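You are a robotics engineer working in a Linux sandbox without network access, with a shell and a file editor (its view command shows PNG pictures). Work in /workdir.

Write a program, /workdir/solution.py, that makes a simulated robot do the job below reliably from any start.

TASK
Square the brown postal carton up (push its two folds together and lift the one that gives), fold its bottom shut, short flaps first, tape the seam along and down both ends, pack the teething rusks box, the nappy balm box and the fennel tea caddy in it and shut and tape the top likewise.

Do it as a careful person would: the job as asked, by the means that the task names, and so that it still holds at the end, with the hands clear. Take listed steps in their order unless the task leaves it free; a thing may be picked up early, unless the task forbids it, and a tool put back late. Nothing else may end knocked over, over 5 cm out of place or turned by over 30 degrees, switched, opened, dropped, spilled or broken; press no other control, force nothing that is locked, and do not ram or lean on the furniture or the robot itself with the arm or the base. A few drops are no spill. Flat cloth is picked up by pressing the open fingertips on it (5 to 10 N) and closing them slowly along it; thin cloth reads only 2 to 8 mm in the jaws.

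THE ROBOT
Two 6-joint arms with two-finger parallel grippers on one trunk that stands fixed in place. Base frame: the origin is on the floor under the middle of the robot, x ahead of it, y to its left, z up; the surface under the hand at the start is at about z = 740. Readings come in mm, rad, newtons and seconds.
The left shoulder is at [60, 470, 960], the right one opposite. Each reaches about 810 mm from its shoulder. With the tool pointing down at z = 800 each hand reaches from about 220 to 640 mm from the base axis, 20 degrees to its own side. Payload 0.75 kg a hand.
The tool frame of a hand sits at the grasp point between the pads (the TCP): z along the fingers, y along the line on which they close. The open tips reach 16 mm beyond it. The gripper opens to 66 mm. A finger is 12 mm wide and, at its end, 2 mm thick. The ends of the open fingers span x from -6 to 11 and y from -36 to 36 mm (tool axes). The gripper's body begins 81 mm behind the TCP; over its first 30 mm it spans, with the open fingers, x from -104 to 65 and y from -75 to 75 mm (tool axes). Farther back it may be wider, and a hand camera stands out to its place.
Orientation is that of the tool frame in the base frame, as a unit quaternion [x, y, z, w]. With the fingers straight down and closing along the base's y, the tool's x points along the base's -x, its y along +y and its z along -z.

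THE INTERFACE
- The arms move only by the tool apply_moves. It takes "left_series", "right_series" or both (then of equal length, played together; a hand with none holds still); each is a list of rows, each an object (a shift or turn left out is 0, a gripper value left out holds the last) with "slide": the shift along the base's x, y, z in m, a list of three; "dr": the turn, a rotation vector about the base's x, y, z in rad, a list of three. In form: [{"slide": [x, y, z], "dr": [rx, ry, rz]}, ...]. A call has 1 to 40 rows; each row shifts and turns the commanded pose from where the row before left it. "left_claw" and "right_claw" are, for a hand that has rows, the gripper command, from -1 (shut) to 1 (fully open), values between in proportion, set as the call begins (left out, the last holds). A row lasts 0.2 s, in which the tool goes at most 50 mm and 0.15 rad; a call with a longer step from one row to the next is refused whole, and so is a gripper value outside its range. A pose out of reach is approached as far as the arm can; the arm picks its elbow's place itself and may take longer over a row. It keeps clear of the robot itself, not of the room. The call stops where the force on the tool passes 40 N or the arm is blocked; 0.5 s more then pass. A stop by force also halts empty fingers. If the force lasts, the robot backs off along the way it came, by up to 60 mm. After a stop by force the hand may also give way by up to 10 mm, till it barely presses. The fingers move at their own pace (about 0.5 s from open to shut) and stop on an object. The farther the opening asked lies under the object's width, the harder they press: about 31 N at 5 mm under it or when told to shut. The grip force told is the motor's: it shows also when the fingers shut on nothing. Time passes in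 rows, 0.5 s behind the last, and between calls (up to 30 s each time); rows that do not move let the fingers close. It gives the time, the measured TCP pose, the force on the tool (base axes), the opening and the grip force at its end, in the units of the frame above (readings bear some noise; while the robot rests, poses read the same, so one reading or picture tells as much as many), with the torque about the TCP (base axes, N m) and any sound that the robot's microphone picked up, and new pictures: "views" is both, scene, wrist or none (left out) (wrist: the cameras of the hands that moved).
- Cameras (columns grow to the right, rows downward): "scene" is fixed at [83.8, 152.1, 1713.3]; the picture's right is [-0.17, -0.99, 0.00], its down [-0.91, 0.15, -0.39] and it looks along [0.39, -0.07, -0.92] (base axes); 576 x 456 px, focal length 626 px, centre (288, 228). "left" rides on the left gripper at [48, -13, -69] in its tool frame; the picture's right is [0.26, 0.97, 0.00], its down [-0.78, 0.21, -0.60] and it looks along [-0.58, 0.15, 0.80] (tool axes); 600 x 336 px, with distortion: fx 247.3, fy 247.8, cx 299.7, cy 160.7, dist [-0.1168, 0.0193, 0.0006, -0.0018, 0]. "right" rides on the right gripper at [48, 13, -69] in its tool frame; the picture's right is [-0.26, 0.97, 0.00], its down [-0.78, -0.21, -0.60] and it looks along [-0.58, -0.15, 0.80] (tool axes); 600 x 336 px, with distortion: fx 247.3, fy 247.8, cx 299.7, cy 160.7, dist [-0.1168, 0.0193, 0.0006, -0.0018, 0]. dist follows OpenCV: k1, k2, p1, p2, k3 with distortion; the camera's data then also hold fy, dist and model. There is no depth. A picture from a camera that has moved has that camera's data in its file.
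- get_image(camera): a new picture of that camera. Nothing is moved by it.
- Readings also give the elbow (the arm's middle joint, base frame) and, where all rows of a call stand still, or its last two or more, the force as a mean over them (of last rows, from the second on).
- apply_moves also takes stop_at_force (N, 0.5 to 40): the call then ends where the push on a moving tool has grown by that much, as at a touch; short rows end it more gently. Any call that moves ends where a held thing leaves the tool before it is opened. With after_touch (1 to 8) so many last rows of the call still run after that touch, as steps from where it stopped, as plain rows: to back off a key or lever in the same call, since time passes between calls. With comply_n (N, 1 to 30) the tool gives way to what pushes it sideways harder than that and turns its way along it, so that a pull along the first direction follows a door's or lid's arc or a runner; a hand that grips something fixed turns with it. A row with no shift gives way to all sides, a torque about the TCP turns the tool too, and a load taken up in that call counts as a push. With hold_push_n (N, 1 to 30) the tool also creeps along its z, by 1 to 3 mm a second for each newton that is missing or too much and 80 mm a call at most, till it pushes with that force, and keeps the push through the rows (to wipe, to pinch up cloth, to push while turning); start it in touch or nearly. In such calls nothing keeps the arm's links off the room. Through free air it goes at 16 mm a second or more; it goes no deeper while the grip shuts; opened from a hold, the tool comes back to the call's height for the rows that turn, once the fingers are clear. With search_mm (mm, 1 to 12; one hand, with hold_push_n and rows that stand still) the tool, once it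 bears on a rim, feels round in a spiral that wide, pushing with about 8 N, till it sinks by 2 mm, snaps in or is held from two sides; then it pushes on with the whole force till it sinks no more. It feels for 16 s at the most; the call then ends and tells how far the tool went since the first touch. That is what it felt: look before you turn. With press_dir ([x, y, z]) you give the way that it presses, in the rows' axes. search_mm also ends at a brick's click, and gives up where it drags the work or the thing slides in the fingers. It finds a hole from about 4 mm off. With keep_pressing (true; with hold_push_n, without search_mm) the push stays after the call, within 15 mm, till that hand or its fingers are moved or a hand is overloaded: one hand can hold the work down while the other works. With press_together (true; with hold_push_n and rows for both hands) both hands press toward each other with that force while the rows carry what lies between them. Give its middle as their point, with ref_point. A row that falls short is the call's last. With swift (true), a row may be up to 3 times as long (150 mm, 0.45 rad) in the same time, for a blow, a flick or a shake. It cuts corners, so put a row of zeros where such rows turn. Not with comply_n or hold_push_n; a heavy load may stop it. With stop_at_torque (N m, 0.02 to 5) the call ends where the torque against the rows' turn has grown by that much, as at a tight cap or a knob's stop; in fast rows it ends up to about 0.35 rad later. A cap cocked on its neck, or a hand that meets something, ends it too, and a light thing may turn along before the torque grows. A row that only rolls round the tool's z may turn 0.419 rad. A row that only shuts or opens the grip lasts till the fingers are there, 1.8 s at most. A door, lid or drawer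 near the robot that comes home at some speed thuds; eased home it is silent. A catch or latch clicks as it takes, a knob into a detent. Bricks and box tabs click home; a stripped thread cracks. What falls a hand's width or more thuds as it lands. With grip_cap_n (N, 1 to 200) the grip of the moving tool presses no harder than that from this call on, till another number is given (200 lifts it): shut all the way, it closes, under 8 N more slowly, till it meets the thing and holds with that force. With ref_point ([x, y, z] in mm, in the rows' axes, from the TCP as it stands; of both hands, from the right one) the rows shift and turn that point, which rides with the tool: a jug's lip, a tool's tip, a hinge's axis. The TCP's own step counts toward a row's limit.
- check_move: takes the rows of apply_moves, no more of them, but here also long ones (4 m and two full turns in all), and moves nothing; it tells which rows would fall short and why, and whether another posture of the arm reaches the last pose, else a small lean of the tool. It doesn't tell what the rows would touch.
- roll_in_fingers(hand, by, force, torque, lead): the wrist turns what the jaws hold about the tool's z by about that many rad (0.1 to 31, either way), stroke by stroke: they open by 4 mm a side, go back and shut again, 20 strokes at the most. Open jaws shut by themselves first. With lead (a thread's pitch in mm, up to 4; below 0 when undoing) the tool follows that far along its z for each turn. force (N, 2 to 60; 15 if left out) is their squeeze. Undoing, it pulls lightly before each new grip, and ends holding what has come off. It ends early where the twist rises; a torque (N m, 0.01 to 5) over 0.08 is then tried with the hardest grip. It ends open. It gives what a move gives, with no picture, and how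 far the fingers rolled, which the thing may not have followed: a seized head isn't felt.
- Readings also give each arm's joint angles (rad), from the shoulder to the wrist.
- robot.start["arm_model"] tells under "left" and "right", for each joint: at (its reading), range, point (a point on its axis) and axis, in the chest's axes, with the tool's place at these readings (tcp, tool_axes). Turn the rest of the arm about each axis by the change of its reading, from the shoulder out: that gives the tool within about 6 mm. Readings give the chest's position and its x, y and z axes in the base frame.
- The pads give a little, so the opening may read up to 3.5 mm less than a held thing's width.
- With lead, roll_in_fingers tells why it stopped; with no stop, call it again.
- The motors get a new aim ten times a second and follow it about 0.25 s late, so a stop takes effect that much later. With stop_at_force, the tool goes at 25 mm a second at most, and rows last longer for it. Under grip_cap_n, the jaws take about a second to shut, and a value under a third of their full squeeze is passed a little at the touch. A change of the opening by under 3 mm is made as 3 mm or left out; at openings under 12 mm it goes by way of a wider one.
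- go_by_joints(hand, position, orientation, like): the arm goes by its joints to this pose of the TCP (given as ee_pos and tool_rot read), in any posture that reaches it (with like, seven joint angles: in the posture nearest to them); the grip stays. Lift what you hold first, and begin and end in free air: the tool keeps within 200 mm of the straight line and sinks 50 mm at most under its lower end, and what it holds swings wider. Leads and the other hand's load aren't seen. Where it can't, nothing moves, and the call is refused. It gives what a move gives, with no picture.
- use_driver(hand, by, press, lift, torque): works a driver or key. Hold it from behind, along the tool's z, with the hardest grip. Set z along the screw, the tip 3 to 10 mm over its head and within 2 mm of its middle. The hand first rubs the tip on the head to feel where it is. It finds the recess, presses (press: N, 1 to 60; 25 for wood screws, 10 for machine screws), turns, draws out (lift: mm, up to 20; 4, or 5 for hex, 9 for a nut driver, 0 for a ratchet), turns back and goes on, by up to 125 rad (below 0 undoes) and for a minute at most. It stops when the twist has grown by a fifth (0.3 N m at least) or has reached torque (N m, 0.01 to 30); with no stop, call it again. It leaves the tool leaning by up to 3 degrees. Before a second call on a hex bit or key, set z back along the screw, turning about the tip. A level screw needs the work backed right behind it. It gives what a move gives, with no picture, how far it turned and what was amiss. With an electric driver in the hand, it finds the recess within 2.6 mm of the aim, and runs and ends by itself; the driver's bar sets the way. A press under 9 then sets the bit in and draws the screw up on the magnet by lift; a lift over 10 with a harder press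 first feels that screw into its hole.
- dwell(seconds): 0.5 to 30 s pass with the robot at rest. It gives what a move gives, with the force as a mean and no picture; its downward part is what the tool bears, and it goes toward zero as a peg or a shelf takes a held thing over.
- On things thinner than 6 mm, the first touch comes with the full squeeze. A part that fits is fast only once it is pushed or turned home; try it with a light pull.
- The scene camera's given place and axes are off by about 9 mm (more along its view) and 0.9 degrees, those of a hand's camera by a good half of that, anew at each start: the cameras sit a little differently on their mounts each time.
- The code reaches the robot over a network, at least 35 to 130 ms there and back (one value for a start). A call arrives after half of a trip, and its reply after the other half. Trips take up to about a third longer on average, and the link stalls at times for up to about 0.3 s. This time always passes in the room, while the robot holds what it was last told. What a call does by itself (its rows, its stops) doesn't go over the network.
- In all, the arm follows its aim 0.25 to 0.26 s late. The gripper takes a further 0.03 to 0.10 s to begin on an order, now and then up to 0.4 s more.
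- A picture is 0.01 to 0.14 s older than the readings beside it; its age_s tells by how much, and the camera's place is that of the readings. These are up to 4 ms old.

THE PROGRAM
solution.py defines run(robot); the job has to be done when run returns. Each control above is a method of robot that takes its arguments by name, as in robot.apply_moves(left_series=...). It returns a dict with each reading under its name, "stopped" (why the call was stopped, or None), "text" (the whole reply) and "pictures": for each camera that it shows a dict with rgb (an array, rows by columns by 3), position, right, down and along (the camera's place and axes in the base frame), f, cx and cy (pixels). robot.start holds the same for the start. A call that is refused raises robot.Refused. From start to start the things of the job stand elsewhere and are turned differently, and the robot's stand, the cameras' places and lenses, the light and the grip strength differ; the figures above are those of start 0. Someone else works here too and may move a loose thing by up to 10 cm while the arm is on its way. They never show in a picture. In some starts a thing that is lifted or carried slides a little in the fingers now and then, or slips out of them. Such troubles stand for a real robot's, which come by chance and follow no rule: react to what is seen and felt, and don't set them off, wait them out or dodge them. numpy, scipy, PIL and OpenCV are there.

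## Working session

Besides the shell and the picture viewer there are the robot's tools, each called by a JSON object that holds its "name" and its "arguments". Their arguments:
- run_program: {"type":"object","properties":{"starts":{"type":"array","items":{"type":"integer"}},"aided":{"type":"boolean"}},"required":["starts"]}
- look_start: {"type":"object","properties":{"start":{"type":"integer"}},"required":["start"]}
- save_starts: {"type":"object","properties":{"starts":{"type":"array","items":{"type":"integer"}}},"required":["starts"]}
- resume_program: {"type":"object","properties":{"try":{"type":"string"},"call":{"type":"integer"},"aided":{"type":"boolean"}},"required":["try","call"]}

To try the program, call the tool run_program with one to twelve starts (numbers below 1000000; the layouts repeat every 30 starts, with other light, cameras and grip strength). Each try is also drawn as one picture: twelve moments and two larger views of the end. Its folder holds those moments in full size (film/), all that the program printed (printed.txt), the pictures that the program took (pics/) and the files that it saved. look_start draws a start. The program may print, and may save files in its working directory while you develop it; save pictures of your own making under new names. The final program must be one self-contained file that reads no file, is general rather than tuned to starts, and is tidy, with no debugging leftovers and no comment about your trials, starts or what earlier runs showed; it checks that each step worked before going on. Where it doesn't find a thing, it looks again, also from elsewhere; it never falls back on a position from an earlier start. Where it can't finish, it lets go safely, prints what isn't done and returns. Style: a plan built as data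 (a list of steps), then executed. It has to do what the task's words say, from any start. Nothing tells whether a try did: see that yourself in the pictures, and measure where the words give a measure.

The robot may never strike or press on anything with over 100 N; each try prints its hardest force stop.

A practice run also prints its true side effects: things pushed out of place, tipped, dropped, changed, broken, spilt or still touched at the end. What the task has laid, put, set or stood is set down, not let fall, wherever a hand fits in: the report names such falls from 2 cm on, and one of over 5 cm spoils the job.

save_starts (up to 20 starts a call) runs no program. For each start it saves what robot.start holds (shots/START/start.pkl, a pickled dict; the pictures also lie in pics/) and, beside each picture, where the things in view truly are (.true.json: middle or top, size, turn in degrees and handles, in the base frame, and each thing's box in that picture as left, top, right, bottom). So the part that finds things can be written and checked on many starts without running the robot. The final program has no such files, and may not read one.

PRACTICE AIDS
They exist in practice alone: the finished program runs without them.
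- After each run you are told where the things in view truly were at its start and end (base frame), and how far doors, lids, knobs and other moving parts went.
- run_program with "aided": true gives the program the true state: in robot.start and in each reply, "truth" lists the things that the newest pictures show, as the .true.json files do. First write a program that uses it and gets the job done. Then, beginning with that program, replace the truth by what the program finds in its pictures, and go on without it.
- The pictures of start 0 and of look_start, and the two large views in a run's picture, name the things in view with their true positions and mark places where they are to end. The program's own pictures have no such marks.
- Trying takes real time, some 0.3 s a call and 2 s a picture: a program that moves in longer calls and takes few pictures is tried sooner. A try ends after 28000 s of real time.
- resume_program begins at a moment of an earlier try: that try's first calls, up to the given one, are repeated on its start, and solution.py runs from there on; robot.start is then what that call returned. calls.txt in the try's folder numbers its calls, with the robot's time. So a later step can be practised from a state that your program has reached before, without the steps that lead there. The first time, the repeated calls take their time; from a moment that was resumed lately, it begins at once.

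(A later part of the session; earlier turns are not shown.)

{"name": "resume_program", "arguments": {"try": "128_start186", "call": 254, "aided": true}}

```text
start 186: the program ran to its end; ended at 775 s after 159 calls; force stops 0; side effects: none; picture: runs/130_start186/film.png
truly, at the start (base frame, mm): brown postal carton middle [406.0, -2.0, 742.0], turned -76.0 degrees; teething rusks box middle [555.0, 277.0, 779.0], turned -92.0 degrees; brown postal carton inside top [363.0, -13.0, 828.0], turned -76.0 degrees; nappy balm box middle [380.0, 282.0, 761.0], turned -88.0 degrees; fennel tea caddy middle [468.0, 280.0, 780.0], turned -92.0 degrees; brown postal carton front bottom flap middle [315.0, -25.0, 742.0], turned to 0.0 degrees (shut 90.0, open 0.0); brown postal carton left bottom flap middle [310.0, 10.0, 749.0], turned to 0.0 degrees (shut 90.0, open 0.0); brown postal carton back bottom flap middle [356.0, -190.0, 752.0], turned to 0.0 degrees (shut 90.0, open 0.0); brown postal carton left wall middle [398.0, 32.0, 749.0], turned to 2.0 degrees (shut 90.0, open 0.0); brown postal carton back wall middle [447.0, -167.0, 752.0], turned to 178.0 degrees (shut 90.0, open 0.0); cream goods tray middle [470.0, 280.0, 747.0], turned -92.0 degrees; brown postal carton front top flap middle [497.0, 20.0, 742.0], turned to 0.0 degrees (shut 90.0, open 0.0); brown postal carton left top flap middle [485.0, 53.0, 749.0], turned to 0.0 degrees (shut 90.0, open 0.0); brown postal carton back top flap middle [538.0, -145.0, 752.0], turned to 0.0 degrees (shut 90.0, open 0.0); red tape gun middle [452.0, -404.0, 769.0], turned -16.0 degrees
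truly, at the end (base frame, mm): brown postal carton middle [369.0, 3.0, 876.0], turned -171.0 degrees; teething rusks box middle [555.0, 277.0, 779.0], turned -92.0 degrees; brown postal carton inside top [383.0, -82.0, 921.0], turned -171.0 degrees; nappy balm box middle [380.0, 282.0, 761.0], turned -88.0 degrees; fennel tea caddy middle [468.0, 280.0, 780.0], turned -92.0 degrees; brown postal carton right bottom flap middle [306.0, -94.0, 917.0], turned to 98.6 degrees (shut 90.0, open 0.0); brown postal carton right wall middle [264.0, -102.0, 876.0], turned to 90.9 degrees (shut 90.0, open 0.0); brown postal carton back bottom flap middle [393.0, -125.0, 927.0], turned to 90.2 degrees (shut 90.0, open 0.0); brown postal carton front bottom flap middle [376.0, -39.0, 927.0], turned to 90.6 degrees (shut 90.0, open 0.0); brown postal carton back wall middle [400.0, -168.0, 876.0], turned to 89.1 degrees (shut 90.0, open 0.0); brown postal carton right top flap middle [264.0, -102.0, 787.0], turned to 0.0 degrees (shut 90.0, open 0.0); brown postal carton left bottom flap middle [463.0, -70.0, 919.0], turned to 95.8 degrees (shut 90.0, open 0.0); brown postal carton left wall middle [505.0, -63.0, 876.0], turned to 90.9 degrees (shut 90.0, open 0.0); cream goods tray middle [470.0, 280.0, 747.0], turned -92.0 degrees
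truly, parts that move: brown postal carton front bottom flap turns from 90 (shut) to 0 (open) degrees: 0 at the start, -31.9 to 90.7 on the way, 90.6 at the end; brown postal carton left bottom flap turns from 90 (shut) to 0 (open) degrees: 0 at the start, 0 to 157.6 on the way, 95.8 at the end; brown postal carton back bottom flap turns from 90 (shut) to 0 (open) degrees: 0 at the start, -33.3 to 90.8 on the way, 90.2 at the end; brown postal carton left wall turns from 90 (shut) to 0 (open) degrees: 2 at the start, 2 to 131.3 on the way, 90.9 at the end; brown postal carton back wall turns from 90 (shut) to 0 (open) degrees: 178 at the start, 48.7 to 178 on the way, 89.1 at the end; brown postal carton front top flap turns from 90 (shut) to 0 (open) degrees: 0 at the start, -1 to 12.2 on the way, 12.2 at the end; brown postal carton left top flap turns from 90 (shut) to 0 (open) degrees: 0 at the start, 0 to 3.6 on the way, 1.4 at the end; brown postal carton back top flap turns from 90 (shut) to 0 (open) degrees: 0 at the start, -4.5 to 1 on the way, -0.6 at the end
```

```bash
cd /workdir; cut -c1-110 runs/130*/log.txt
```

```text
===== 7 fold_bottom_long_flaps call 254 t526
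259 carton 3 inverted [350 -92 2 91 54 54 96 96] err [2.6 0.9 0. ] [-1 1 0 6 -11] 0.6s
===== 8 drag_shut call 261 t544
265 carton 3 inverted [380 -71 9 90 91 91 96 96] err [6.8 0.5 -0.3] [0 -1 -1 -4 -4] 0.5s
===== 9 hold_shut call 265 t547
276 carton 2 inverted [383 -71 9 89 90 91 96 101] err [8.3 1.2 0. ] [0 0 -1 -4 -9] 1.4s
===== 10 tape_seam call 276 t578
279 tape gun [450 -404 -16] err [4.7 0. -0.3]
282 tape gun [450 -404 -16] err [4.8 -1.3 -0.6]
284 tape gun [450 -404 -16] err [2.9 -1.5 -0.5]
286 tape gun [450 -404 -16] err [2.7 -1.6 -0.6]
293 T [160 50 56] (0, 0) > [163 -114 54] p57 e [0 -2 3] M0.3 w22 D503
297 T [160 40 56] > [159 3 37] p57 e [-1 -3 4] M0.2 w22 D514
301 T [158 -44 58] > [158 -2 -47] p59 e [3 -1 5] M0.1 w22 D493
305 T [150 -46 58] > [148 0 -48] p59 e [-1 0 4] M0.2 w22 D483
309 T [135 -46 77] (-3, 0) > [136 1 -50] p78 e [-2 -2 3] M-0.7 w22 D548 rip
313 T [135 -28 77] (-5.5, 0) > [134 1 -33] p78 e [0 -1 2] M-0.9 w24 D556 rip
317 T [135 -6 75] (-5.5, 0) > [136 4 -12] p75 e [-3 -3 3] M-0.7 w24 D553 rip
321 T [132 20 66] > [139 4 15] p66 e [-3 0 3] M0.3 w22 D520
325 T [108 20 66] > [114 4 14] p66 e [-2 -2 3] M0.2 w22 D500
329 T [102 11 66] (-1.5, -8) > [104 1 8] p65 e [0 -2 3] M-0.8 w22 D496 rip
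333 T [78 11 66] (-1.5, -8) > [79 -1 9] p65 e [2 -1 2] M-0.6 w22 D474 rip
340 T [48 11 66] (-1.5, -8) > [51 -1 9] p65 e [1 -2 4] M-0.5 w22 D448 rip, rip
344 T [18 11 66] (-1.5, -8) > [19 -1 9] p65 e [2 -1 3] M-0.6 w22 D423 rip
348 T [-12 11 66] (-1.5, -8) > [-12 0 9] p65 e [2 1 3] M-0.6 w22 D399 rip, rip
352 T [-42 11 66] (-1.5, -8) > [-39 1 9] p65 e [0 -2 2] M-0.6 w22 D375 rip
356 T [-72 11 66] (-1.5, -8) > [-69 1 9] p65 e [0 0 3] M-0.6 w22 D352 rip, rip
360 T [-102 11 66] (-1.5, -8) > [-99 0 9] p65 e [1 0 4] M-0.6 w22 D331 rip
364 T [-114 11 66] (-1.5, -8) > [-110 -2 9] p64 e [0 0 4] M-0.6 w22 D321 rip
369 T [-143 8 28] > [-145 -1 4] p29 e [0 -1 4] M0.3 w22 D191
373 T [-142 -11 28] > [-143 1 -13] p28 e [-1 -1 5] M0.3 w22 D183
377 T [-135 -11 28] (6, 0) > [-136 0 -20] p30 e [-2 -1 5] M1.0 w23 D183 rip
381 T [-135 -24 28] (7.5, -1) > [-136 -4 -38] p32 e [0 0 2] M1.0 w23 D177 rip
385 T [-135 -31 28] (9.0, -1) > [-137 -7 -48] p33 e [0 0 3] M1.1 w24 D175 rip
389 T [-157 6 38] > [-183 2 -18] p49 e [1 2 4] M0.3 w24 D219
390 HEARD snap
393 T [-165 60 45] > [-193 -2 38] p56 e [3 3 4] M0.2 w24 D272 snap
397 T [-100 85 60] (0, 0) > [-121 -196 72] p68 e [-4 1 3] M0.1 w23 D338
===== 11 put_gun_away call 397 t739
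406 tape gun [455 -403 -16] err [2.1 -0.7 -0.3] roll 0 0 (0, 769.0, 769.0)
===== 12 check_tape call 407 t766
408 carton 1 inverted [384 -83 9 89 91 90 99 96] err [5.9 -0.2 -0.4] [0 -1 -1 -7 -4] 0.2s
409 COLOUR tape [47 48 46 46 46 47 46 47 48 48 47 48 48 49 48 47 47 47 48 48 48 49 52]
413 COLOUR tape [41 40 40 39 40 39]
===== 13 tip_over call 413 t774
FAILED SystemError('until') [('run', 2226), ('run', 2013), ('succeeds', 1996), ('action', 2178)]
```

```bash
cd /workdir; dev/B from=108_start158:9 slips=8 seed=30 dump=0
```

```text
resume /workdir/runs/108_start158 call 151
```

{"name": "resume_program", "arguments": {"try": "108_start158", "call": 151, "aided": true}}

```text
start 158: the program ran to its end; ended at 774 s after 211 calls; force stops 0; side effects: parcel back bottom is still touched; parcel front bottom is still touched; picture: runs/131_start158/film.png
truly, at the start (base frame, mm): brown postal carton middle [434.0, 19.0, 742.0], turned -74.0 degrees; teething rusks box middle [552.0, 276.0, 779.0], turned -96.0 degrees; brown postal carton inside top [391.0, 6.0, 828.0], turned -74.0 degrees; nappy balm box middle [378.0, 293.0, 761.0], turned -92.0 degrees; fennel tea caddy middle [465.0, 284.0, 780.0], turned -96.0 degrees; brown postal carton back bottom flap middle [392.0, -171.0, 752.0], turned to 0.0 degrees (shut 90.0, open 0.0); brown postal carton front bottom flap middle [344.0, -8.0, 742.0], turned to 0.0 degrees (shut 90.0, open 0.0); brown postal carton left bottom flap middle [338.0, 27.0, 749.0], turned to 0.0 degrees (shut 90.0, open 0.0); cream goods tray middle [467.0, 284.0, 747.0], turned -96.0 degrees; brown postal carton back wall middle [482.0, -144.0, 752.0], turned to 178.0 degrees (shut 90.0, open 0.0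); brown postal carton left wall middle [424.0, 52.0, 749.0], turned to 2.0 degrees (shut 90.0, open 0.0); brown postal carton back top flap middle [572.0, -118.0, 752.0], turned to 0.0 degrees (shut 90.0, open 0.0); brown postal carton front top flap middle [524.0, 45.0, 742.0], turned to 0.0 degrees (shut 90.0, open 0.0); brown postal carton left top flap middle [510.0, 78.0, 749.0], turned to 0.0 degrees (shut 90.0, open 0.0); red tape gun middle [405.0, -388.0, 769.0], turned 32.0 degrees; postal carton leaflet middle [758.0, -88.0, 873.0], turned -80.0 degrees
truly, at the end (base frame, mm): brown postal carton middle [371.0, 12.0, 876.0], turned -169.0 degrees; teething rusks box middle [552.0, 276.0, 779.0], turned -96.0 degrees; brown postal carton inside top [388.0, -73.0, 921.0], turned -169.0 degrees; nappy balm box middle [378.0, 293.0, 761.0], turned -92.0 degrees; fennel tea caddy middle [465.0, 284.0, 780.0], turned -96.0 degrees; brown postal carton right bottom flap middle [307.0, -90.0, 919.0], turned to 95.9 degrees (shut 90.0, open 0.0); brown postal carton right wall middle [265.0, -97.0, 876.0], turned to 87.8 degrees (shut 90.0, open 0.0); brown postal carton front bottom flap middle [379.0, -30.0, 927.0], turned to 90.4 degrees (shut 90.0, open 0.0); brown postal carton back bottom flap middle [390.0, -117.0, 927.0], turned to 90.4 degrees (shut 90.0, open 0.0); brown postal carton back wall middle [398.0, -159.0, 876.0], turned to 92.2 degrees (shut 90.0, open 0.0); brown postal carton left bottom flap middle [462.0, -57.0, 918.0], turned to 96.6 degrees (shut 90.0, open 0.0); brown postal carton right top flap middle [265.0, -97.0, 786.0], turned to 0.0 degrees (shut 90.0, open 0.0); brown postal carton front top flap middle [371.0, 12.0, 783.0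], turned to 0.1 degrees (shut 90.0, open 0.0); brown postal carton back top flap middle [398.0, -159.0, 783.0], turned to 0.7 degrees (shut 90.0, open 0.0); brown postal carton left wall middle [504.0, -51.0, 876.0], turned to 87.8 degrees (shut 90.0, open 0.0); red tape gun middle [414.0, -383.0, 769.0], turned 32.0 degrees
truly, parts that move: brown postal carton back bottom flap turns from 90 (shut) to 0 (open) degrees: 0 at the start, 0 to 90.4 on the way, 90.4 at the end; brown postal carton front bottom flap turns from 90 (shut) to 0 (open) degrees: 0 at the start, 0 to 90.4 on the way, 90.4 at the end; brown postal carton left bottom flap turns from 90 (shut) to 0 (open) degrees: 0 at the start, 0 to 96.7 on the way, 96.6 at the end; brown postal carton back wall turns from 90 (shut) to 0 (open) degrees: 178 at the start, 92.2 to 178 on the way, 92.2 at the end; brown postal carton left wall turns from 90 (shut) to 0 (open) degrees: 2 at the start, 2 to 87.8 on the way, 87.8 at the end; brown postal carton back top flap turns from 90 (shut) to 0 (open) degrees: 0 at the start, 0 to 1.1 on the way, 0.7 at the end; brown postal carton front top flap turns from 90 (shut) to 0 (open) degrees: 0 at the start, -0.1 to 0.3 on the way, 0.1 at the end; brown postal carton left top flap turns from 90 (shut) to 0 (open) degrees: 0 at the start, 0 to 0 on the way, 0 at the end
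The carton is packed and taped.
```

```bash
cd /workdir; grep -E "SLIP|APPR|LOST|roll|STOP|TROUB|HEARD|FAIL" runs/131*/log.txt | cut -c1-110
```

```text
SLIP [0. -1.1 0. 6.3 0. -16.3]
APPROACH False [-1.9 -1.9 -0. 4.6 0.2 -16.1]
176 tape gun [412 -383 33] err [-2.3 3.1 -0.5] roll 0 0 (0, 769.0, 769.0)
SLIP [0. 11.1 0. 9.4 0. -1.4]
APPROACH False [-0.7 11.6 -0.1 4.6 0.9 0.3]
203 tape gun [413 -382 33] err [-2.7 2.2 -0.2] roll 0 0 (0, 769.0, 769.0)
SLIP [0. 4.9 0. 5.1 0. -19.9]
APPROACH False [-1.4 4.1 0.4 2.6 -0.1 -21.9]
229 tape gun [414 -382 32] err [-3.4 2.1 0.4] roll 0 0 (0, 769.0, 769.0)
SLIP [0. 16.1 0. 13.2 0. -15.7]
APPROACH False [-2.7 15.3 0.6 13.9 -0.5 -14.9]
256 tape gun [410 -382 33] err [-4.4 1.4 -0.3] roll 0 0 (0, 769.0, 769.0)
SLIP [0. 2.1 0. 0.2 0. -20. ]
APPROACH False [-1.3 1.4 0.3 -1.4 -0.2 -21.3]
282 tape gun [413 -383 33] err [-5.1 1.1 -0.5] roll 0 0 (0, 769.0, 769.0)
SLIP [0. 16.6 0. 9.2 0. -15.6]
APPROACH False [0.4 16.8 -0.4 9.5 0.4 -14.2]
308 tape gun [410 -383 33] err [-5.9 1.7 0. ] roll 0 0 (0, 769.0, 769.0)
SLIP [0. 15.8 0. 4.7 0. -16.1]
APPROACH False [-1.9 15.9 0.5 4.5 0.2 -13. ]
334 tape gun [413 -382 32] err [-4.6 0.7 0.6] roll 0 0 (0, 769.0, 769.0)
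SLIP [0. -1.6 0. 20.2 0. -10.1]
APPROACH False [-1.6 -0.9 0.3 17.8 -0.1 -9.5]
361 tape gun [414 -383 32] err [-4.8 1. 0.5] roll 0 0 (0, 769.0, 769.0)
```

```bash
cd /workdir; cp -r dev/f dev/f_131; dev/B
```

```text
(no output)
```

{"name": "run_program", "arguments": {"starts": [193,194,195,196,197,198,199,206,210,211,212,213], "aided": true}}

```text
start 193: the program ran to its end; ended at 1124 s after 598 calls; force stops 0; side effects: none; picture: runs/132_start193/film.png
truly, at the start (base frame, mm): brown postal carton middle [353.0, 1.0, 742.0], turned -85.0 degrees; teething rusks box middle [510.0, 250.0, 779.0], turned -99.0 degrees; brown postal carton inside top [309.0, -3.0, 828.0], turned -85.0 degrees; nappy balm box middle [337.0, 277.0, 761.0], turned -95.0 degrees; fennel tea caddy middle [424.0, 264.0, 780.0], turned -99.0 degrees; brown postal carton left wall middle [350.0, 36.0, 749.0], turned to 2.0 degrees (shut 90.0, open 0.0); brown postal carton left bottom flap middle [261.0, 28.0, 749.0], turned to 0.0 degrees (shut 90.0, open 0.0); brown postal carton left top flap middle [440.0, 43.0, 749.0], turned to 0.0 degrees (shut 90.0, open 0.0); brown postal carton front bottom flap middle [260.0, -8.0, 742.0], turned to 0.0 degrees (shut 90.0, open 0.0); brown postal carton front top flap middle [447.0, 9.0, 742.0], turned to 0.0 degrees (shut 90.0, open 0.0); brown postal carton back wall middle [368.0, -169.0, 752.0], turned to 178.0 degrees (shut 90.0, open 0.0); brown postal carton back bottom flap middle [275.0, -177.0, 752.0], turned to 0.0 degrees (shut 90.0, open 0.0); brown postal carton back top flap middle [462.0, -160.0, 752.0], turned to 0.0 degrees (shut 90.0, open 0.0); cream goods tray middle [426.0, 263.0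, 747.0], turned -99.0 degrees; red tape gun middle [357.0, -369.0, 769.0], turned 15.0 degrees
truly, at the end (base frame, mm): brown postal carton middle [365.0, 18.0, 792.0], turned 13.0 degrees; red tape gun middle [367.0, -366.0, 769.0], turned 14.0 degrees; cream goods tray middle [426.0, 263.0, 747.0], turned -99.0 degrees; brown postal carton back wall middle [407.0, -150.0, 792.0], turned to 91.5 degrees (shut 90.0, open 0.0); brown postal carton back top flap middle [398.0, -108.0, 843.0], turned to 90.0 degrees (shut 90.0, open 0.0); brown postal carton left top flap middle [309.0, -82.0, 839.0], turned to 90.0 degrees (shut 90.0, open 0.0); brown postal carton left wall middle [267.0, -92.0, 792.0], turned to 88.5 degrees (shut 90.0, open 0.0); brown postal carton front top flap middle [375.0, -24.0, 843.0], turned to 90.3 degrees (shut 90.0, open 0.0); brown postal carton right top flap middle [463.0, -50.0, 835.0], turned to 95.5 degrees (shut 90.0, open 0.0); brown postal carton right wall middle [505.0, -39.0, 792.0], turned to 88.5 degrees (shut 90.0, open 0.0)
truly, parts that move: brown postal carton left wall turns from 90 (shut) to 0 (open) degrees: 2 at the start, 2 to 134.4 on the way, 88.5 at the end; brown postal carton left bottom flap turns from 90 (shut) to 0 (open) degrees: 0 at the start, -0.5 to 158.8 on the way, 89.8 at the end; brown postal carton left top flap turns from 90 (shut) to 0 (open) degrees: 0 at the start, -1.1 to 92.2 on the way, 90 at the end; brown postal carton front bottom flap turns from 90 (shut) to 0 (open) degrees: 0 at the start, -30.9 to 90.6 on the way, 90 at the end; brown postal carton front top flap turns from 90 (shut) to 0 (open) degrees: 0 at the start, -51.3 to 90.3 on the way, 90.3 at the end; brown postal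 carton back wall turns from 90 (shut) to 0 (open) degrees: 178 at the start, 45.6 to 178 on the way, 91.5 at the end; brown postal carton back bottom flap turns from 90 (shut) to 0 (open) degrees: 0 at the start, -32.1 to 90.6 on the way, 90.1 at the end; brown postal carton back top flap turns from 90 (shut) to 0 (open) degrees: 0 at the start, -50.2 to 90.4 on the way, 90 at the end
The carton is packed and taped.

start 194: the program ran to its end; ended at 1124 s after 606 calls; force stops 0; side effects: none; picture: runs/132_start194/film.png
truly, at the start (base frame, mm): brown postal carton middle [383.0, 43.0, 742.0], turned -88.0 degrees; teething rusks box middle [513.0, 339.0, 779.0], turned -89.0 degrees; brown postal carton inside top [338.0, 42.0, 828.0], turned -88.0 degrees; nappy balm box middle [338.0, 336.0, 761.0], turned -85.0 degrees; fennel tea caddy middle [426.0, 337.0, 780.0], turned -89.0 degrees; brown postal carton left bottom flap middle [292.0, 76.0, 749.0], turned to 0.0 degrees (shut 90.0, open 0.0); brown postal carton front bottom flap middle [289.0, 40.0, 742.0], turned to 0.0 degrees (shut 90.0, open 0.0); brown postal carton left wall middle [381.0, 79.0, 749.0], turned to 2.0 degrees (shut 90.0, open 0.0); brown postal carton back bottom flap middle [294.0, -129.0, 752.0], turned to 0.0 degrees (shut 90.0, open 0.0); brown postal carton back wall middle [388.0, -126.0, 752.0], turned to 178.0 degrees (shut 90.0, open 0.0); brown postal carton left top flap middle [471.0, 81.0, 749.0], turned to 0.0 degrees (shut 90.0, open 0.0); brown postal carton front top flap middle [476.0, 46.0, 742.0], turned to 0.0 degrees (shut 90.0, open 0.0); cream goods tray middle [428.0, 337.0, 747.0], turned -89.0 degrees; brown postal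 carton back top flap middle [482.0, -123.0, 752.0], turned to 0.0 degrees (shut 90.0, open 0.0)
truly, at the end (base frame, mm): brown postal carton middle [362.0, 19.0, 792.0], turned 13.0 degrees; red tape gun middle [456.0, -370.0, 769.0], turned 12.0 degrees; cream goods tray middle [428.0, 337.0, 747.0], turned -89.0 degrees; brown postal carton back wall middle [405.0, -149.0, 792.0], turned to 92.0 degrees (shut 90.0, open 0.0); brown postal carton back top flap middle [396.0, -107.0, 843.0], turned to 90.0 degrees (shut 90.0, open 0.0); brown postal carton left top flap middle [306.0, -81.0, 839.0], turned to 90.0 degrees (shut 90.0, open 0.0); brown postal carton left wall middle [265.0, -92.0, 792.0], turned to 88.0 degrees (shut 90.0, open 0.0); brown postal carton front top flap middle [371.0, -23.0, 843.0], turned to 90.3 degrees (shut 90.0, open 0.0); brown postal carton right top flap middle [461.0, -49.0, 834.0], turned to 97.2 degrees (shut 90.0, open 0.0); brown postal carton right wall middle [502.0, -38.0, 792.0], turned to 88.0 degrees (shut 90.0, open 0.0)
truly, parts that move: brown postal carton left bottom flap turns from 90 (shut) to 0 (open) degrees: 0 at the start, -2.1 to 157 on the way, 89.8 at the end; brown postal carton front bottom flap turns from 90 (shut) to 0 (open) degrees: 0 at the start, -31.2 to 90.5 on the way, 90 at the end; brown postal carton left wall turns from 90 (shut) to 0 (open) degrees: 2 at the start, 2 to 134.2 on the way, 88 at the end; brown postal carton back bottom flap turns from 90 (shut) to 0 (open) degrees: 0 at the start, -31.9 to 90.5 on the way, 90.1 at the end; brown postal carton back wall turns from 90 (shut) to 0 (open) degrees: 178 at the start, 45.8 to 178 on the way, 92 at the end; brown postal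 carton left top flap turns from 90 (shut) to 0 (open) degrees: 0 at the start, -1.4 to 92 on the way, 90 at the end; brown postal carton front top flap turns from 90 (shut) to 0 (open) degrees: 0 at the start, -50.5 to 90.3 on the way, 90.3 at the end; brown postal carton back top flap turns from 90 (shut) to 0 (open) degrees: 0 at the start, -50.3 to 90.5 on the way, 90 at the end
The carton is packed and taped.

start 195: the program ran to its end; ended at 1161 s after 631 calls; force stops 0; side effects: none; picture: runs/132_start195/film.png
truly, at the start (base frame, mm): brown postal carton middle [384.0, 46.0, 742.0], turned -107.0 degrees; teething rusks box middle [507.0, 283.0, 779.0], turned -93.0 degrees; brown postal carton inside top [341.0, 59.0, 828.0], turned -107.0 degrees; nappy balm box middle [332.0, 292.0, 761.0], turned -89.0 degrees; fennel tea caddy middle [420.0, 288.0, 780.0], turned -93.0 degrees; brown postal carton left wall middle [394.0, 80.0, 749.0], turned to 2.0 degrees (shut 90.0, open 0.0); brown postal carton back wall middle [334.0, -116.0, 752.0], turned to 178.0 degrees (shut 90.0, open 0.0); brown postal carton front bottom flap middle [294.0, 74.0, 742.0], turned to 0.0 degrees (shut 90.0, open 0.0); brown postal carton left bottom flap middle [308.0, 106.0, 749.0], turned to 0.0 degrees (shut 90.0, open 0.0); brown postal carton front top flap middle [473.0, 18.0, 742.0], turned to 0.0 degrees (shut 90.0, open 0.0); brown postal carton left top flap middle [480.0, 53.0, 749.0], turned to 0.0 degrees (shut 90.0, open 0.0); brown postal carton back bottom flap middle [244.0, -89.0, 752.0], turned to 0.0 degrees (shut 90.0, open 0.0); brown postal carton back top flap middle [423.0, -144.0, 752.0], turned to 0.0 degrees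 (shut 90.0, open 0.0); cream goods tray middle [422.0, 287.0, 747.0], turned -93.0 degrees; postal carton leaflet middle [762.0, -12.0, 873.0], turned -100.0 degrees; red tape gun middle [403.0, -384.0, 769.0], turned 1.0 degrees
truly, at the end (base frame, mm): brown postal carton middle [370.0, 19.0, 792.0], turned 12.0 degrees; red tape gun middle [412.0, -384.0, 769.0], turned 1.0 degrees; cream goods tray middle [422.0, 287.0, 747.0], turned -93.0 degrees; brown postal carton back wall middle [413.0, -149.0, 792.0], turned to 92.3 degrees (shut 90.0, open 0.0); brown postal carton back top flap middle [404.0, -107.0, 843.0], turned to 89.9 degrees (shut 90.0, open 0.0); brown postal carton left top flap middle [314.0, -80.0, 839.0], turned to 90.0 degrees (shut 90.0, open 0.0); brown postal carton left wall middle [272.0, -91.0, 792.0], turned to 87.7 degrees (shut 90.0, open 0.0); brown postal carton front top flap middle [379.0, -23.0, 843.0], turned to 90.3 degrees (shut 90.0, open 0.0); brown postal carton right top flap middle [469.0, -50.0, 836.0], turned to 94.6 degrees (shut 90.0, open 0.0); brown postal carton right wall middle [510.0, -39.0, 792.0], turned to 87.7 degrees (shut 90.0, open 0.0)
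truly, parts that move: brown postal carton left wall turns from 90 (shut) to 0 (open) degrees: 2 at the start, 2 to 131.4 on the way, 87.7 at the end; brown postal carton back wall turns from 90 (shut) to 0 (open) degrees: 178 at the start, 48.6 to 178 on the way, 92.3 at the end; brown postal carton front bottom flap turns from 90 (shut) to 0 (open) degrees: 0 at the start, -29.8 to 90.4 on the way, 90 at the end; brown postal carton left bottom flap turns from 90 (shut) to 0 (open) degrees: 0 at the start, -1.2 to 156.8 on the way, 89.8 at the end; brown postal carton front top flap turns from 90 (shut) to 0 (open) degrees: 0 at the start, -57.2 to 90.3 on the way, 90.3 at the end; brown postal carton left top flap turns from 90 (shut) to 0 (open) degrees: 0 at the start, 0 to 91.6 on the way, 90 at the end; brown postal carton back bottom flap turns from 90 (shut) to 0 (open) degrees: 0 at the start, -32.8 to 90.5 on the way, 90 at the end; brown postal carton back top flap turns from 90 (shut) to 0 (open) degrees: 0 at the start, -51.2 to 90.4 on the way, 89.9 at the end
The carton is packed and taped.

start 196: the program ran to its end; ended at 1106 s after 595 calls; force stops 0; side effects: none; picture: runs/132_start196/film.png
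truly, at the start (base frame, mm): brown postal carton middle [427.0, 43.0, 742.0], turned -76.0 degrees; teething rusks box middle [517.0, 290.0, 779.0], turned -96.0 degrees; brown postal carton inside top [384.0, 33.0, 828.0], turned -76.0 degrees; nappy balm box middle [343.0, 308.0, 761.0], turned -92.0 degrees; fennel tea caddy middle [430.0, 299.0, 780.0], turned -96.0 degrees; brown postal carton back bottom flap middle [377.0, -144.0, 752.0], turned to 0.0 degrees (shut 90.0, open 0.0); brown postal carton front bottom flap middle [336.0, 21.0, 742.0], turned to 0.0 degrees (shut 90.0, open 0.0); brown postal carton left bottom flap middle [331.0, 56.0, 749.0], turned to 0.0 degrees (shut 90.0, open 0.0); brown postal carton back wall middle [468.0, -121.0, 752.0], turned to 178.0 degrees (shut 90.0, open 0.0); brown postal carton left wall middle [418.0, 78.0, 749.0], turned to 2.0 degrees (shut 90.0, open 0.0); cream goods tray middle [432.0, 299.0, 747.0], turned -96.0 degrees; brown postal carton back top flap middle [559.0, -99.0, 752.0], turned to 0.0 degrees (shut 90.0, open 0.0); brown postal carton front top flap middle [518.0, 66.0, 742.0], turned to 0.0 degrees (shut 90.0, open 0.0); brown postal carton left top flap middle [506.0, 99.0, 749.0], turned to 0.0 degrees (shut 90.0, open 0.0); red tape gun middle [524.0, -358.0, 769.0], turned 15.0 degrees
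truly, at the end (base frame, mm): brown postal carton middle [363.0, 21.0, 792.0], turned 13.0 degrees; cream goods tray middle [432.0, 299.0, 747.0], turned -96.0 degrees; brown postal carton back wall middle [407.0, -147.0, 792.0], turned to 92.2 degrees (shut 90.0, open 0.0); brown postal carton back top flap middle [398.0, -105.0, 843.0], turned to 89.9 degrees (shut 90.0, open 0.0); brown postal carton left top flap middle [308.0, -79.0, 839.0], turned to 90.0 degrees (shut 90.0, open 0.0); red tape gun middle [531.0, -355.0, 769.0], turned 15.0 degrees; brown postal carton left wall middle [266.0, -90.0, 792.0], turned to 87.8 degrees (shut 90.0, open 0.0); brown postal carton front top flap middle [373.0, -21.0, 843.0], turned to 90.3 degrees (shut 90.0, open 0.0); brown postal carton right top flap middle [463.0, -47.0, 834.0], turned to 96.2 degrees (shut 90.0, open 0.0); brown postal carton right wall middle [504.0, -37.0, 792.0], turned to 87.8 degrees (shut 90.0, open 0.0)
truly, parts that move: brown postal carton back bottom flap turns from 90 (shut) to 0 (open) degrees: 0 at the start, -32.3 to 90.5 on the way, 90 at the end; brown postal carton front bottom flap turns from 90 (shut) to 0 (open) degrees: 0 at the start, -31.6 to 90.4 on the way, 90 at the end; brown postal carton left bottom flap turns from 90 (shut) to 0 (open) degrees: 0 at the start, -0.6 to 155.2 on the way, 89.8 at the end; brown postal carton back wall turns from 90 (shut) to 0 (open) degrees: 178 at the start, 45 to 178 on the way, 92.2 at the end; brown postal carton left wall turns from 90 (shut) to 0 (open) degrees: 2 at the start, 2 to 135 on the way, 87.8 at the end; brown postal carton back top flap turns from 90 (shut) to 0 (open) degrees: 0 at the start, -50.8 to 90.4 on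 the way, 89.9 at the end; brown postal carton front top flap turns from 90 (shut) to 0 (open) degrees: 0 at the start, -51.9 to 90.3 on the way, 90.3 at the end; brown postal carton left top flap turns from 90 (shut) to 0 (open) degrees: 0 at the start, -0.9 to 92.2 on the way, 90 at the end
The carton is packed and taped.

start 197: the program ran to its end; ended at 1169 s after 629 calls; force stops 0; side effects: none; picture: runs/132_start197/film.png
truly, at the start (base frame, mm): brown postal carton middle [399.0, 21.0, 742.0], turned -79.0 degrees; teething rusks box middle [460.0, 330.0, 779.0], turned -74.0 degrees; brown postal carton inside top [355.0, 12.0, 828.0], turned -79.0 degrees; nappy balm box middle [292.0, 281.0, 761.0], turned -70.0 degrees; fennel tea caddy middle [376.0, 306.0, 780.0], turned -74.0 degrees; brown postal carton front bottom flap middle [307.0, 3.0, 742.0], turned to 0.0 degrees (shut 90.0, open 0.0); brown postal carton left bottom flap middle [304.0, 38.0, 749.0], turned to 0.0 degrees (shut 90.0, open 0.0); brown postal carton left wall middle [392.0, 55.0, 749.0], turned to 2.0 degrees (shut 90.0, open 0.0); brown postal carton back bottom flap middle [339.0, -164.0, 752.0], turned to 0.0 degrees (shut 90.0, open 0.0); brown postal carton back wall middle [431.0, -146.0, 752.0], turned to 178.0 degrees (shut 90.0, open 0.0); brown postal carton front top flap middle [491.0, 39.0, 742.0], turned to 0.0 degrees (shut 90.0, open 0.0); brown postal carton left top flap middle [480.0, 73.0, 749.0], turned to 0.0 degrees (shut 90.0, open 0.0); brown postal carton back top flap middle [523.0, -128.0, 752.0], turned to 0.0 degrees (shut 90.0, open 0.0); cream goods tray middle [378.0, 306.0, 747.0], turned -74.0 degrees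; red tape gun middle [505.0, -390.0, 769.0], turned 6.0 degrees
truly, at the end (base frame, mm): brown postal carton middle [363.0, 16.0, 792.0], turned 12.0 degrees; cream goods tray middle [378.0, 306.0, 747.0], turned -74.0 degrees; brown postal carton back wall middle [405.0, -152.0, 792.0], turned to 91.7 degrees (shut 90.0, open 0.0); brown postal carton back top flap middle [396.0, -110.0, 843.0], turned to 89.9 degrees (shut 90.0, open 0.0); brown postal carton left top flap middle [307.0, -84.0, 839.0], turned to 90.0 degrees (shut 90.0, open 0.0); red tape gun middle [518.0, -388.0, 769.0], turned 6.0 degrees; brown postal carton left wall middle [265.0, -94.0, 792.0], turned to 88.3 degrees (shut 90.0, open 0.0); brown postal carton front top flap middle [373.0, -26.0, 843.0], turned to 90.3 degrees (shut 90.0, open 0.0); brown postal carton right top flap middle [462.0, -52.0, 835.0], turned to 94.9 degrees (shut 90.0, open 0.0); brown postal carton right wall middle [503.0, -42.0, 792.0], turned to 88.3 degrees (shut 90.0, open 0.0)
truly, parts that move: brown postal carton front bottom flap turns from 90 (shut) to 0 (open) degrees: 0 at the start, -33.8 to 90.5 on the way, 90 at the end; brown postal carton left bottom flap turns from 90 (shut) to 0 (open) degrees: 0 at the start, 0 to 156.6 on the way, 89.8 at the end; brown postal carton left wall turns from 90 (shut) to 0 (open) degrees: 2 at the start, 2 to 134.5 on the way, 88.3 at the end; brown postal carton back bottom flap turns from 90 (shut) to 0 (open) degrees: 0 at the start, -32.3 to 90.5 on the way, 90.1 at the end; brown postal carton back wall turns from 90 (shut) to 0 (open) degrees: 178 at the start, 45.5 to 178 on the way, 91.7 at the end; brown postal carton front top flap turns from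 90 (shut) to 0 (open) degrees: 0 at the start, -49.9 to 90.3 on the way, 90.3 at the end; brown postal carton left top flap turns from 90 (shut) to 0 (open) degrees: 0 at the start, -0.7 to 93.4 on the way, 90 at the end; brown postal carton back top flap turns from 90 (shut) to 0 (open) degrees: 0 at the start, -51.6 to 90.4 on the way, 89.9 at the end
The carton is packed and taped.

start 198: the program ran to its end; ended at 1180 s after 605 calls; force stops 0; side effects: none; picture: runs/132_start198/film.png
truly, at the start (base frame, mm): brown postal carton middle [456.0, 5.0, 742.0], turned -94.0 degrees; teething rusks box middle [562.0, 277.0, 779.0], turned -87.0 degrees; brown postal carton inside top [412.0, 9.0, 828.0], turned -94.0 degrees; nappy balm box middle [388.0, 269.0, 761.0], turned -83.0 degrees; fennel tea caddy middle [476.0, 273.0, 780.0], turned -87.0 degrees; brown postal carton front bottom flap middle [363.0, 13.0, 742.0], turned to 0.0 degrees (shut 90.0, open 0.0); brown postal carton left bottom flap middle [370.0, 48.0, 749.0], turned to 0.0 degrees (shut 90.0, open 0.0); brown postal carton back bottom flap middle [350.0, -157.0, 752.0], turned to 0.0 degrees (shut 90.0, open 0.0); brown postal carton left wall middle [459.0, 40.0, 749.0], turned to 2.0 degrees (shut 90.0, open 0.0); brown postal carton back wall middle [443.0, -164.0, 752.0], turned to 178.0 degrees (shut 90.0, open 0.0); brown postal carton front top flap middle [550.0, -2.0, 742.0], turned to 0.0 degrees (shut 90.0, open 0.0); brown postal carton left top flap middle [549.0, 33.0, 749.0], turned to 0.0 degrees (shut 90.0, open 0.0); brown postal carton back top flap middle [537.0, -171.0, 752.0], turned to 0.0 degrees (shut 90.0, open 0.0); cream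 goods tray middle [478.0, 273.0, 747.0], turned -87.0 degrees; red tape gun middle [406.0, -402.0, 769.0], turned 35.0 degrees
truly, at the end (base frame, mm): brown postal carton middle [366.0, 15.0, 792.0], turned 13.0 degrees; red tape gun middle [413.0, -399.0, 769.0], turned 35.0 degrees; cream goods tray middle [478.0, 273.0, 747.0], turned -87.0 degrees; brown postal carton back wall middle [411.0, -153.0, 792.0], turned to 92.1 degrees (shut 90.0, open 0.0); brown postal carton back top flap middle [401.0, -111.0, 843.0], turned to 89.9 degrees (shut 90.0, open 0.0); brown postal carton left top flap middle [312.0, -85.0, 839.0], turned to 90.0 degrees (shut 90.0, open 0.0); brown postal carton left wall middle [270.0, -96.0, 792.0], turned to 87.9 degrees (shut 90.0, open 0.0); brown postal carton front top flap middle [376.0, -27.0, 843.0], turned to 90.3 degrees (shut 90.0, open 0.0); brown postal carton right top flap middle [466.0, -53.0, 836.0], turned to 94.3 degrees (shut 90.0, open 0.0); brown postal carton right wall middle [507.0, -42.0, 792.0], turned to 87.9 degrees (shut 90.0, open 0.0)
truly, parts that move: brown postal carton front bottom flap turns from 90 (shut) to 0 (open) degrees: 0 at the start, -32.7 to 90.4 on the way, 90 at the end; brown postal carton left bottom flap turns from 90 (shut) to 0 (open) degrees: 0 at the start, 0 to 155.9 on the way, 89.8 at the end; brown postal carton back bottom flap turns from 90 (shut) to 0 (open) degrees: 0 at the start, -32.6 to 90.4 on the way, 90 at the end; brown postal carton left wall turns from 90 (shut) to 0 (open) degrees: 2 at the start, 2 to 134.6 on the way, 87.9 at the end; brown postal carton back wall turns from 90 (shut) to 0 (open) degrees: 178 at the start, 45.4 to 178 on the way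, 92.1 at the end; brown postal carton front top flap turns from 90 (shut) to 0 (open) degrees: 0 at the start, -50.9 to 90.3 on the way, 90.3 at the end; brown postal carton left top flap turns from 90 (shut) to 0 (open) degrees: 0 at the start, 0 to 95.2 on the way, 90 at the end; brown postal carton back top flap turns from 90 (shut) to 0 (open) degrees: 0 at the start, -51.8 to 90.4 on the way, 89.9 at the end
The carton is packed and taped.

start 199: the program ran to its end; ended at 1198 s after 637 calls; force stops 0; side effects: none; picture: runs/132_start199/film.png
truly, at the start (base frame, mm): brown postal carton middle [368.0, 42.0, 742.0], turned -70.0 degrees; teething rusks box middle [489.0, 304.0, 779.0], turned -82.0 degrees; brown postal carton inside top [326.0, 27.0, 828.0], turned -70.0 degrees; nappy balm box middle [316.0, 279.0, 761.0], turned -78.0 degrees; fennel tea caddy middle [403.0, 291.0, 780.0], turned -82.0 degrees; brown postal carton front bottom flap middle [280.0, 10.0, 742.0], turned to 0.0 degrees (shut 90.0, open 0.0); brown postal carton left wall middle [357.0, 75.0, 749.0], turned to 2.0 degrees (shut 90.0, open 0.0); brown postal carton left bottom flap middle [272.0, 45.0, 749.0], turned to 0.0 degrees (shut 90.0, open 0.0); brown postal carton back wall middle [425.0, -118.0, 752.0], turned to 178.0 degrees (shut 90.0, open 0.0); brown postal carton back bottom flap middle [337.0, -150.0, 752.0], turned to 0.0 degrees (shut 90.0, open 0.0); brown postal carton front top flap middle [457.0, 73.0, 742.0], turned to 0.0 degrees (shut 90.0, open 0.0); brown postal carton left top flap middle [441.0, 105.0, 749.0], turned to 0.0 degrees (shut 90.0, open 0.0); brown postal carton back top flap middle [514.0, -87.0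, 752.0], turned to 0.0 degrees (shut 90.0, open 0.0); cream goods tray middle [405.0, 292.0, 747.0], turned -82.0 degrees; red tape gun middle [507.0, -360.0, 769.0], turned -16.0 degrees; postal carton leaflet middle [774.0, 36.0, 873.0], turned -74.0 degrees
truly, at the end (base frame, mm): brown postal carton middle [355.0, 15.0, 792.0], turned 13.0 degrees; cream goods tray middle [405.0, 292.0, 747.0], turned -82.0 degrees; brown postal carton back wall middle [399.0, -153.0, 792.0], turned to 92.1 degrees (shut 90.0, open 0.0); brown postal carton back top flap middle [390.0, -110.0, 843.0], turned to 90.0 degrees (shut 90.0, open 0.0); brown postal carton left top flap middle [300.0, -85.0, 839.0], turned to 90.0 degrees (shut 90.0, open 0.0); red tape gun middle [511.0, -361.0, 769.0], turned -17.0 degrees; brown postal carton left wall middle [258.0, -96.0, 792.0], turned to 87.9 degrees (shut 90.0, open 0.0); brown postal carton front top flap middle [364.0, -27.0, 843.0], turned to 90.3 degrees (shut 90.0, open 0.0); brown postal carton right top flap middle [454.0, -52.0, 836.0], turned to 94.1 degrees (shut 90.0, open 0.0); brown postal carton right wall middle [496.0, -41.0, 792.0], turned to 87.9 degrees (shut 90.0, open 0.0)
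truly, parts that move: brown postal carton front bottom flap turns from 90 (shut) to 0 (open) degrees: 0 at the start, -31.2 to 90.5 on the way, 90 at the end; brown postal carton left wall turns from 90 (shut) to 0 (open) degrees: 2 at the start, 2 to 131 on the way, 87.9 at the end; brown postal carton left bottom flap turns from 90 (shut) to 0 (open) degrees: 0 at the start, -1.8 to 159.7 on the way, 89.8 at the end; brown postal carton back wall turns from 90 (shut) to 0 (open) degrees: 178 at the start, 49 to 178 on the way, 92.1 at the end; brown postal carton back bottom flap turns from 90 (shut) to 0 (open) degrees: 0 at the start, -31 to 90.4 on the way, 90 at the end; brown postal carton front top flap turns from 90 (shut) to 0 (open) degrees: 0 at the start, -55.5 to 90.3 on the way, 90.3 at the end; brown postal carton left top flap turns from 90 (shut) to 0 (open) degrees: 0 at the start, 0 to 94.9 on the way, 90 at the end; brown postal carton back top flap turns from 90 (shut) to 0 (open) degrees: 0 at the start, -51.6 to 90.4 on the way, 90 at the end
Trying to pack the teething rusks box: stopped in row 5 (left hand): the held thing left the tool; the commanded pose is now the measured one.
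The carton is packed and taped.

start 206: the program ran to its end; ended at 1149 s after 590 calls; force stops 0; side effects: none; picture: runs/132_start206/film.png
truly, at the start (base frame, mm): brown postal carton middle [410.0, 45.0, 742.0], turned -90.0 degrees; teething rusks box middle [520.0, 290.0, 779.0], turned -90.0 degrees; brown postal carton inside top [365.0, 45.0, 828.0], turned -90.0 degrees; nappy balm box middle [345.0, 290.0, 761.0], turned -86.0 degrees; fennel tea caddy middle [433.0, 290.0, 780.0], turned -90.0 degrees; brown postal carton front bottom flap middle [316.0, 45.0, 742.0], turned to 0.0 degrees (shut 90.0, open 0.0); brown postal carton back bottom flap middle [316.0, -125.0, 752.0], turned to 0.0 degrees (shut 90.0, open 0.0); brown postal carton left bottom flap middle [320.0, 80.0, 749.0], turned to 0.0 degrees (shut 90.0, open 0.0); brown postal carton back wall middle [410.0, -125.0, 752.0], turned to 178.0 degrees (shut 90.0, open 0.0); brown postal carton left wall middle [410.0, 80.0, 749.0], turned to 2.0 degrees (shut 90.0, open 0.0); cream goods tray middle [435.0, 290.0, 747.0], turned -90.0 degrees; brown postal carton front top flap middle [504.0, 45.0, 742.0], turned to 0.0 degrees (shut 90.0, open 0.0); brown postal carton left top flap middle [500.0, 80.0, 749.0], turned to 0.0 degrees (shut 90.0, open 0.0); brown postal carton back top flap middle [504.0, -125.0, 752.0], turned to 0.0 degrees (shut 90.0, open 0.0)
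truly, at the end (base frame, mm): brown postal carton middle [361.0, 23.0, 792.0], turned 15.0 degrees; red tape gun middle [448.0, -381.0, 769.0], turned 11.0 degrees; cream goods tray middle [435.0, 290.0, 747.0], turned -90.0 degrees; brown postal carton back wall middle [411.0, -143.0, 792.0], turned to 92.2 degrees (shut 90.0, open 0.0); brown postal carton back top flap middle [400.0, -101.0, 843.0], turned to 89.9 degrees (shut 90.0, open 0.0); brown postal carton left top flap middle [310.0, -78.0, 839.0], turned to 90.0 degrees (shut 90.0, open 0.0); brown postal carton left wall middle [268.0, -91.0, 792.0], turned to 87.8 degrees (shut 90.0, open 0.0); brown postal carton front top flap middle [372.0, -18.0, 843.0], turned to 90.3 degrees (shut 90.0, open 0.0); brown postal carton right top flap middle [463.0, -41.0, 837.0], turned to 93.4 degrees (shut 90.0, open 0.0); brown postal carton right wall middle [504.0, -29.0, 792.0], turned to 87.8 degrees (shut 90.0, open 0.0)
truly, parts that move: brown postal carton front bottom flap turns from 90 (shut) to 0 (open) degrees: 0 at the start, -32 to 90.4 on the way, 90 at the end; brown postal carton back bottom flap turns from 90 (shut) to 0 (open) degrees: 0 at the start, -32.9 to 90.6 on the way, 90.1 at the end; brown postal carton left bottom flap turns from 90 (shut) to 0 (open) degrees: 0 at the start, 0 to 156.8 on the way, 89.8 at the end; brown postal carton back wall turns from 90 (shut) to 0 (open) degrees: 178 at the start, 48.4 to 178 on the way, 92.2 at the end; brown postal carton left wall turns from 90 (shut) to 0 (open) degrees: 2 at the start, 2 to 131.6 on the way, 87.8 at the end; brown postal carton front top flap turns from 90 (shut) to 0 (open) degrees: 0 at the start, -50.2 to 90.3 on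 the way, 90.3 at the end; brown postal carton left top flap turns from 90 (shut) to 0 (open) degrees: 0 at the start, -0.7 to 94.9 on the way, 90 at the end; brown postal carton back top flap turns from 90 (shut) to 0 (open) degrees: 0 at the start, -52.3 to 90.4 on the way, 89.9 at the end
The carton is packed and taped.

start 210: the program ran to its end; ended at 1125 s after 604 calls; force stops 0; side effects: none; picture: runs/132_start210/film.png
truly, at the start (base frame, mm): brown postal carton middle [447.0, 34.0, 742.0], turned -96.0 degrees; teething rusks box middle [491.0, 326.0, 779.0], turned -80.0 degrees; brown postal carton inside top [403.0, 39.0, 828.0], turned -96.0 degrees; nappy balm box middle [319.0, 297.0, 761.0], turned -76.0 degrees; fennel tea caddy middle [405.0, 312.0, 780.0], turned -80.0 degrees; brown postal carton front bottom flap middle [354.0, 44.0, 742.0], turned to 0.0 degrees (shut 90.0, open 0.0); brown postal carton left bottom flap middle [361.0, 78.0, 749.0], turned to 0.0 degrees (shut 90.0, open 0.0); brown postal carton left wall middle [451.0, 69.0, 749.0], turned to 2.0 degrees (shut 90.0, open 0.0); brown postal carton back bottom flap middle [337.0, -125.0, 752.0], turned to 0.0 degrees (shut 90.0, open 0.0); brown postal carton back wall middle [430.0, -135.0, 752.0], turned to 178.0 degrees (shut 90.0, open 0.0); cream goods tray middle [407.0, 312.0, 747.0], turned -80.0 degrees; brown postal carton left top flap middle [540.0, 61.0, 749.0], turned to 0.0 degrees (shut 90.0, open 0.0); brown postal carton front top flap middle [541.0, 25.0, 742.0], turned to 0.0 degrees (shut 90.0, open 0.0); brown postal carton back top flap middle [524.0, -144.0, 752.0], turned to 0.0 degrees (shut 90.0, open 0.0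); red tape gun middle [412.0, -336.0, 769.0], turned 5.0 degrees; postal carton leaflet middle [751.0, 47.0, 873.0], turned -89.0 degrees
truly, at the end (base frame, mm): brown postal carton middle [363.0, 17.0, 792.0], turned 13.0 degrees; red tape gun middle [418.0, -334.0, 769.0], turned 4.0 degrees; cream goods tray middle [407.0, 312.0, 747.0], turned -80.0 degrees; brown postal carton back wall middle [408.0, -151.0, 792.0], turned to 92.1 degrees (shut 90.0, open 0.0); brown postal carton back top flap middle [398.0, -108.0, 843.0], turned to 90.0 degrees (shut 90.0, open 0.0); brown postal carton left top flap middle [308.0, -83.0, 839.0], turned to 90.0 degrees (shut 90.0, open 0.0); brown postal carton left wall middle [267.0, -94.0, 792.0], turned to 87.9 degrees (shut 90.0, open 0.0); brown postal carton front top flap middle [373.0, -25.0, 843.0], turned to 90.3 degrees (shut 90.0, open 0.0); brown postal carton right top flap middle [463.0, -50.0, 835.0], turned to 96.0 degrees (shut 90.0, open 0.0); brown postal carton right wall middle [504.0, -39.0, 792.0], turned to 87.9 degrees (shut 90.0, open 0.0)
truly, parts that move: brown postal carton front bottom flap turns from 90 (shut) to 0 (open) degrees: 0 at the start, -32.4 to 90.4 on the way, 90 at the end; brown postal carton left bottom flap turns from 90 (shut) to 0 (open) degrees: 0 at the start, -0.3 to 156.3 on the way, 89.8 at the end; brown postal carton left wall turns from 90 (shut) to 0 (open) degrees: 2 at the start, 2 to 134.4 on the way, 87.9 at the end; brown postal carton back bottom flap turns from 90 (shut) to 0 (open) degrees: 0 at the start, -32.6 to 90.5 on the way, 90.1 at the end; brown postal carton back wall turns from 90 (shut) to 0 (open) degrees: 178 at the start, 45.6 to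 178 on the way, 92.1 at the end; brown postal carton left top flap turns from 90 (shut) to 0 (open) degrees: 0 at the start, -1.3 to 92.2 on the way, 90 at the end; brown postal carton front top flap turns from 90 (shut) to 0 (open) degrees: 0 at the start, -52.5 to 90.3 on the way, 90.3 at the end; brown postal carton back top flap turns from 90 (shut) to 0 (open) degrees: 0 at the start, -51.1 to 90.3 on the way, 90 at the end
The carton is packed and taped.

start 211: the program ran to its end; ended at 1163 s after 595 calls; force stops 0; side effects: none; picture: runs/132_start211/film.png
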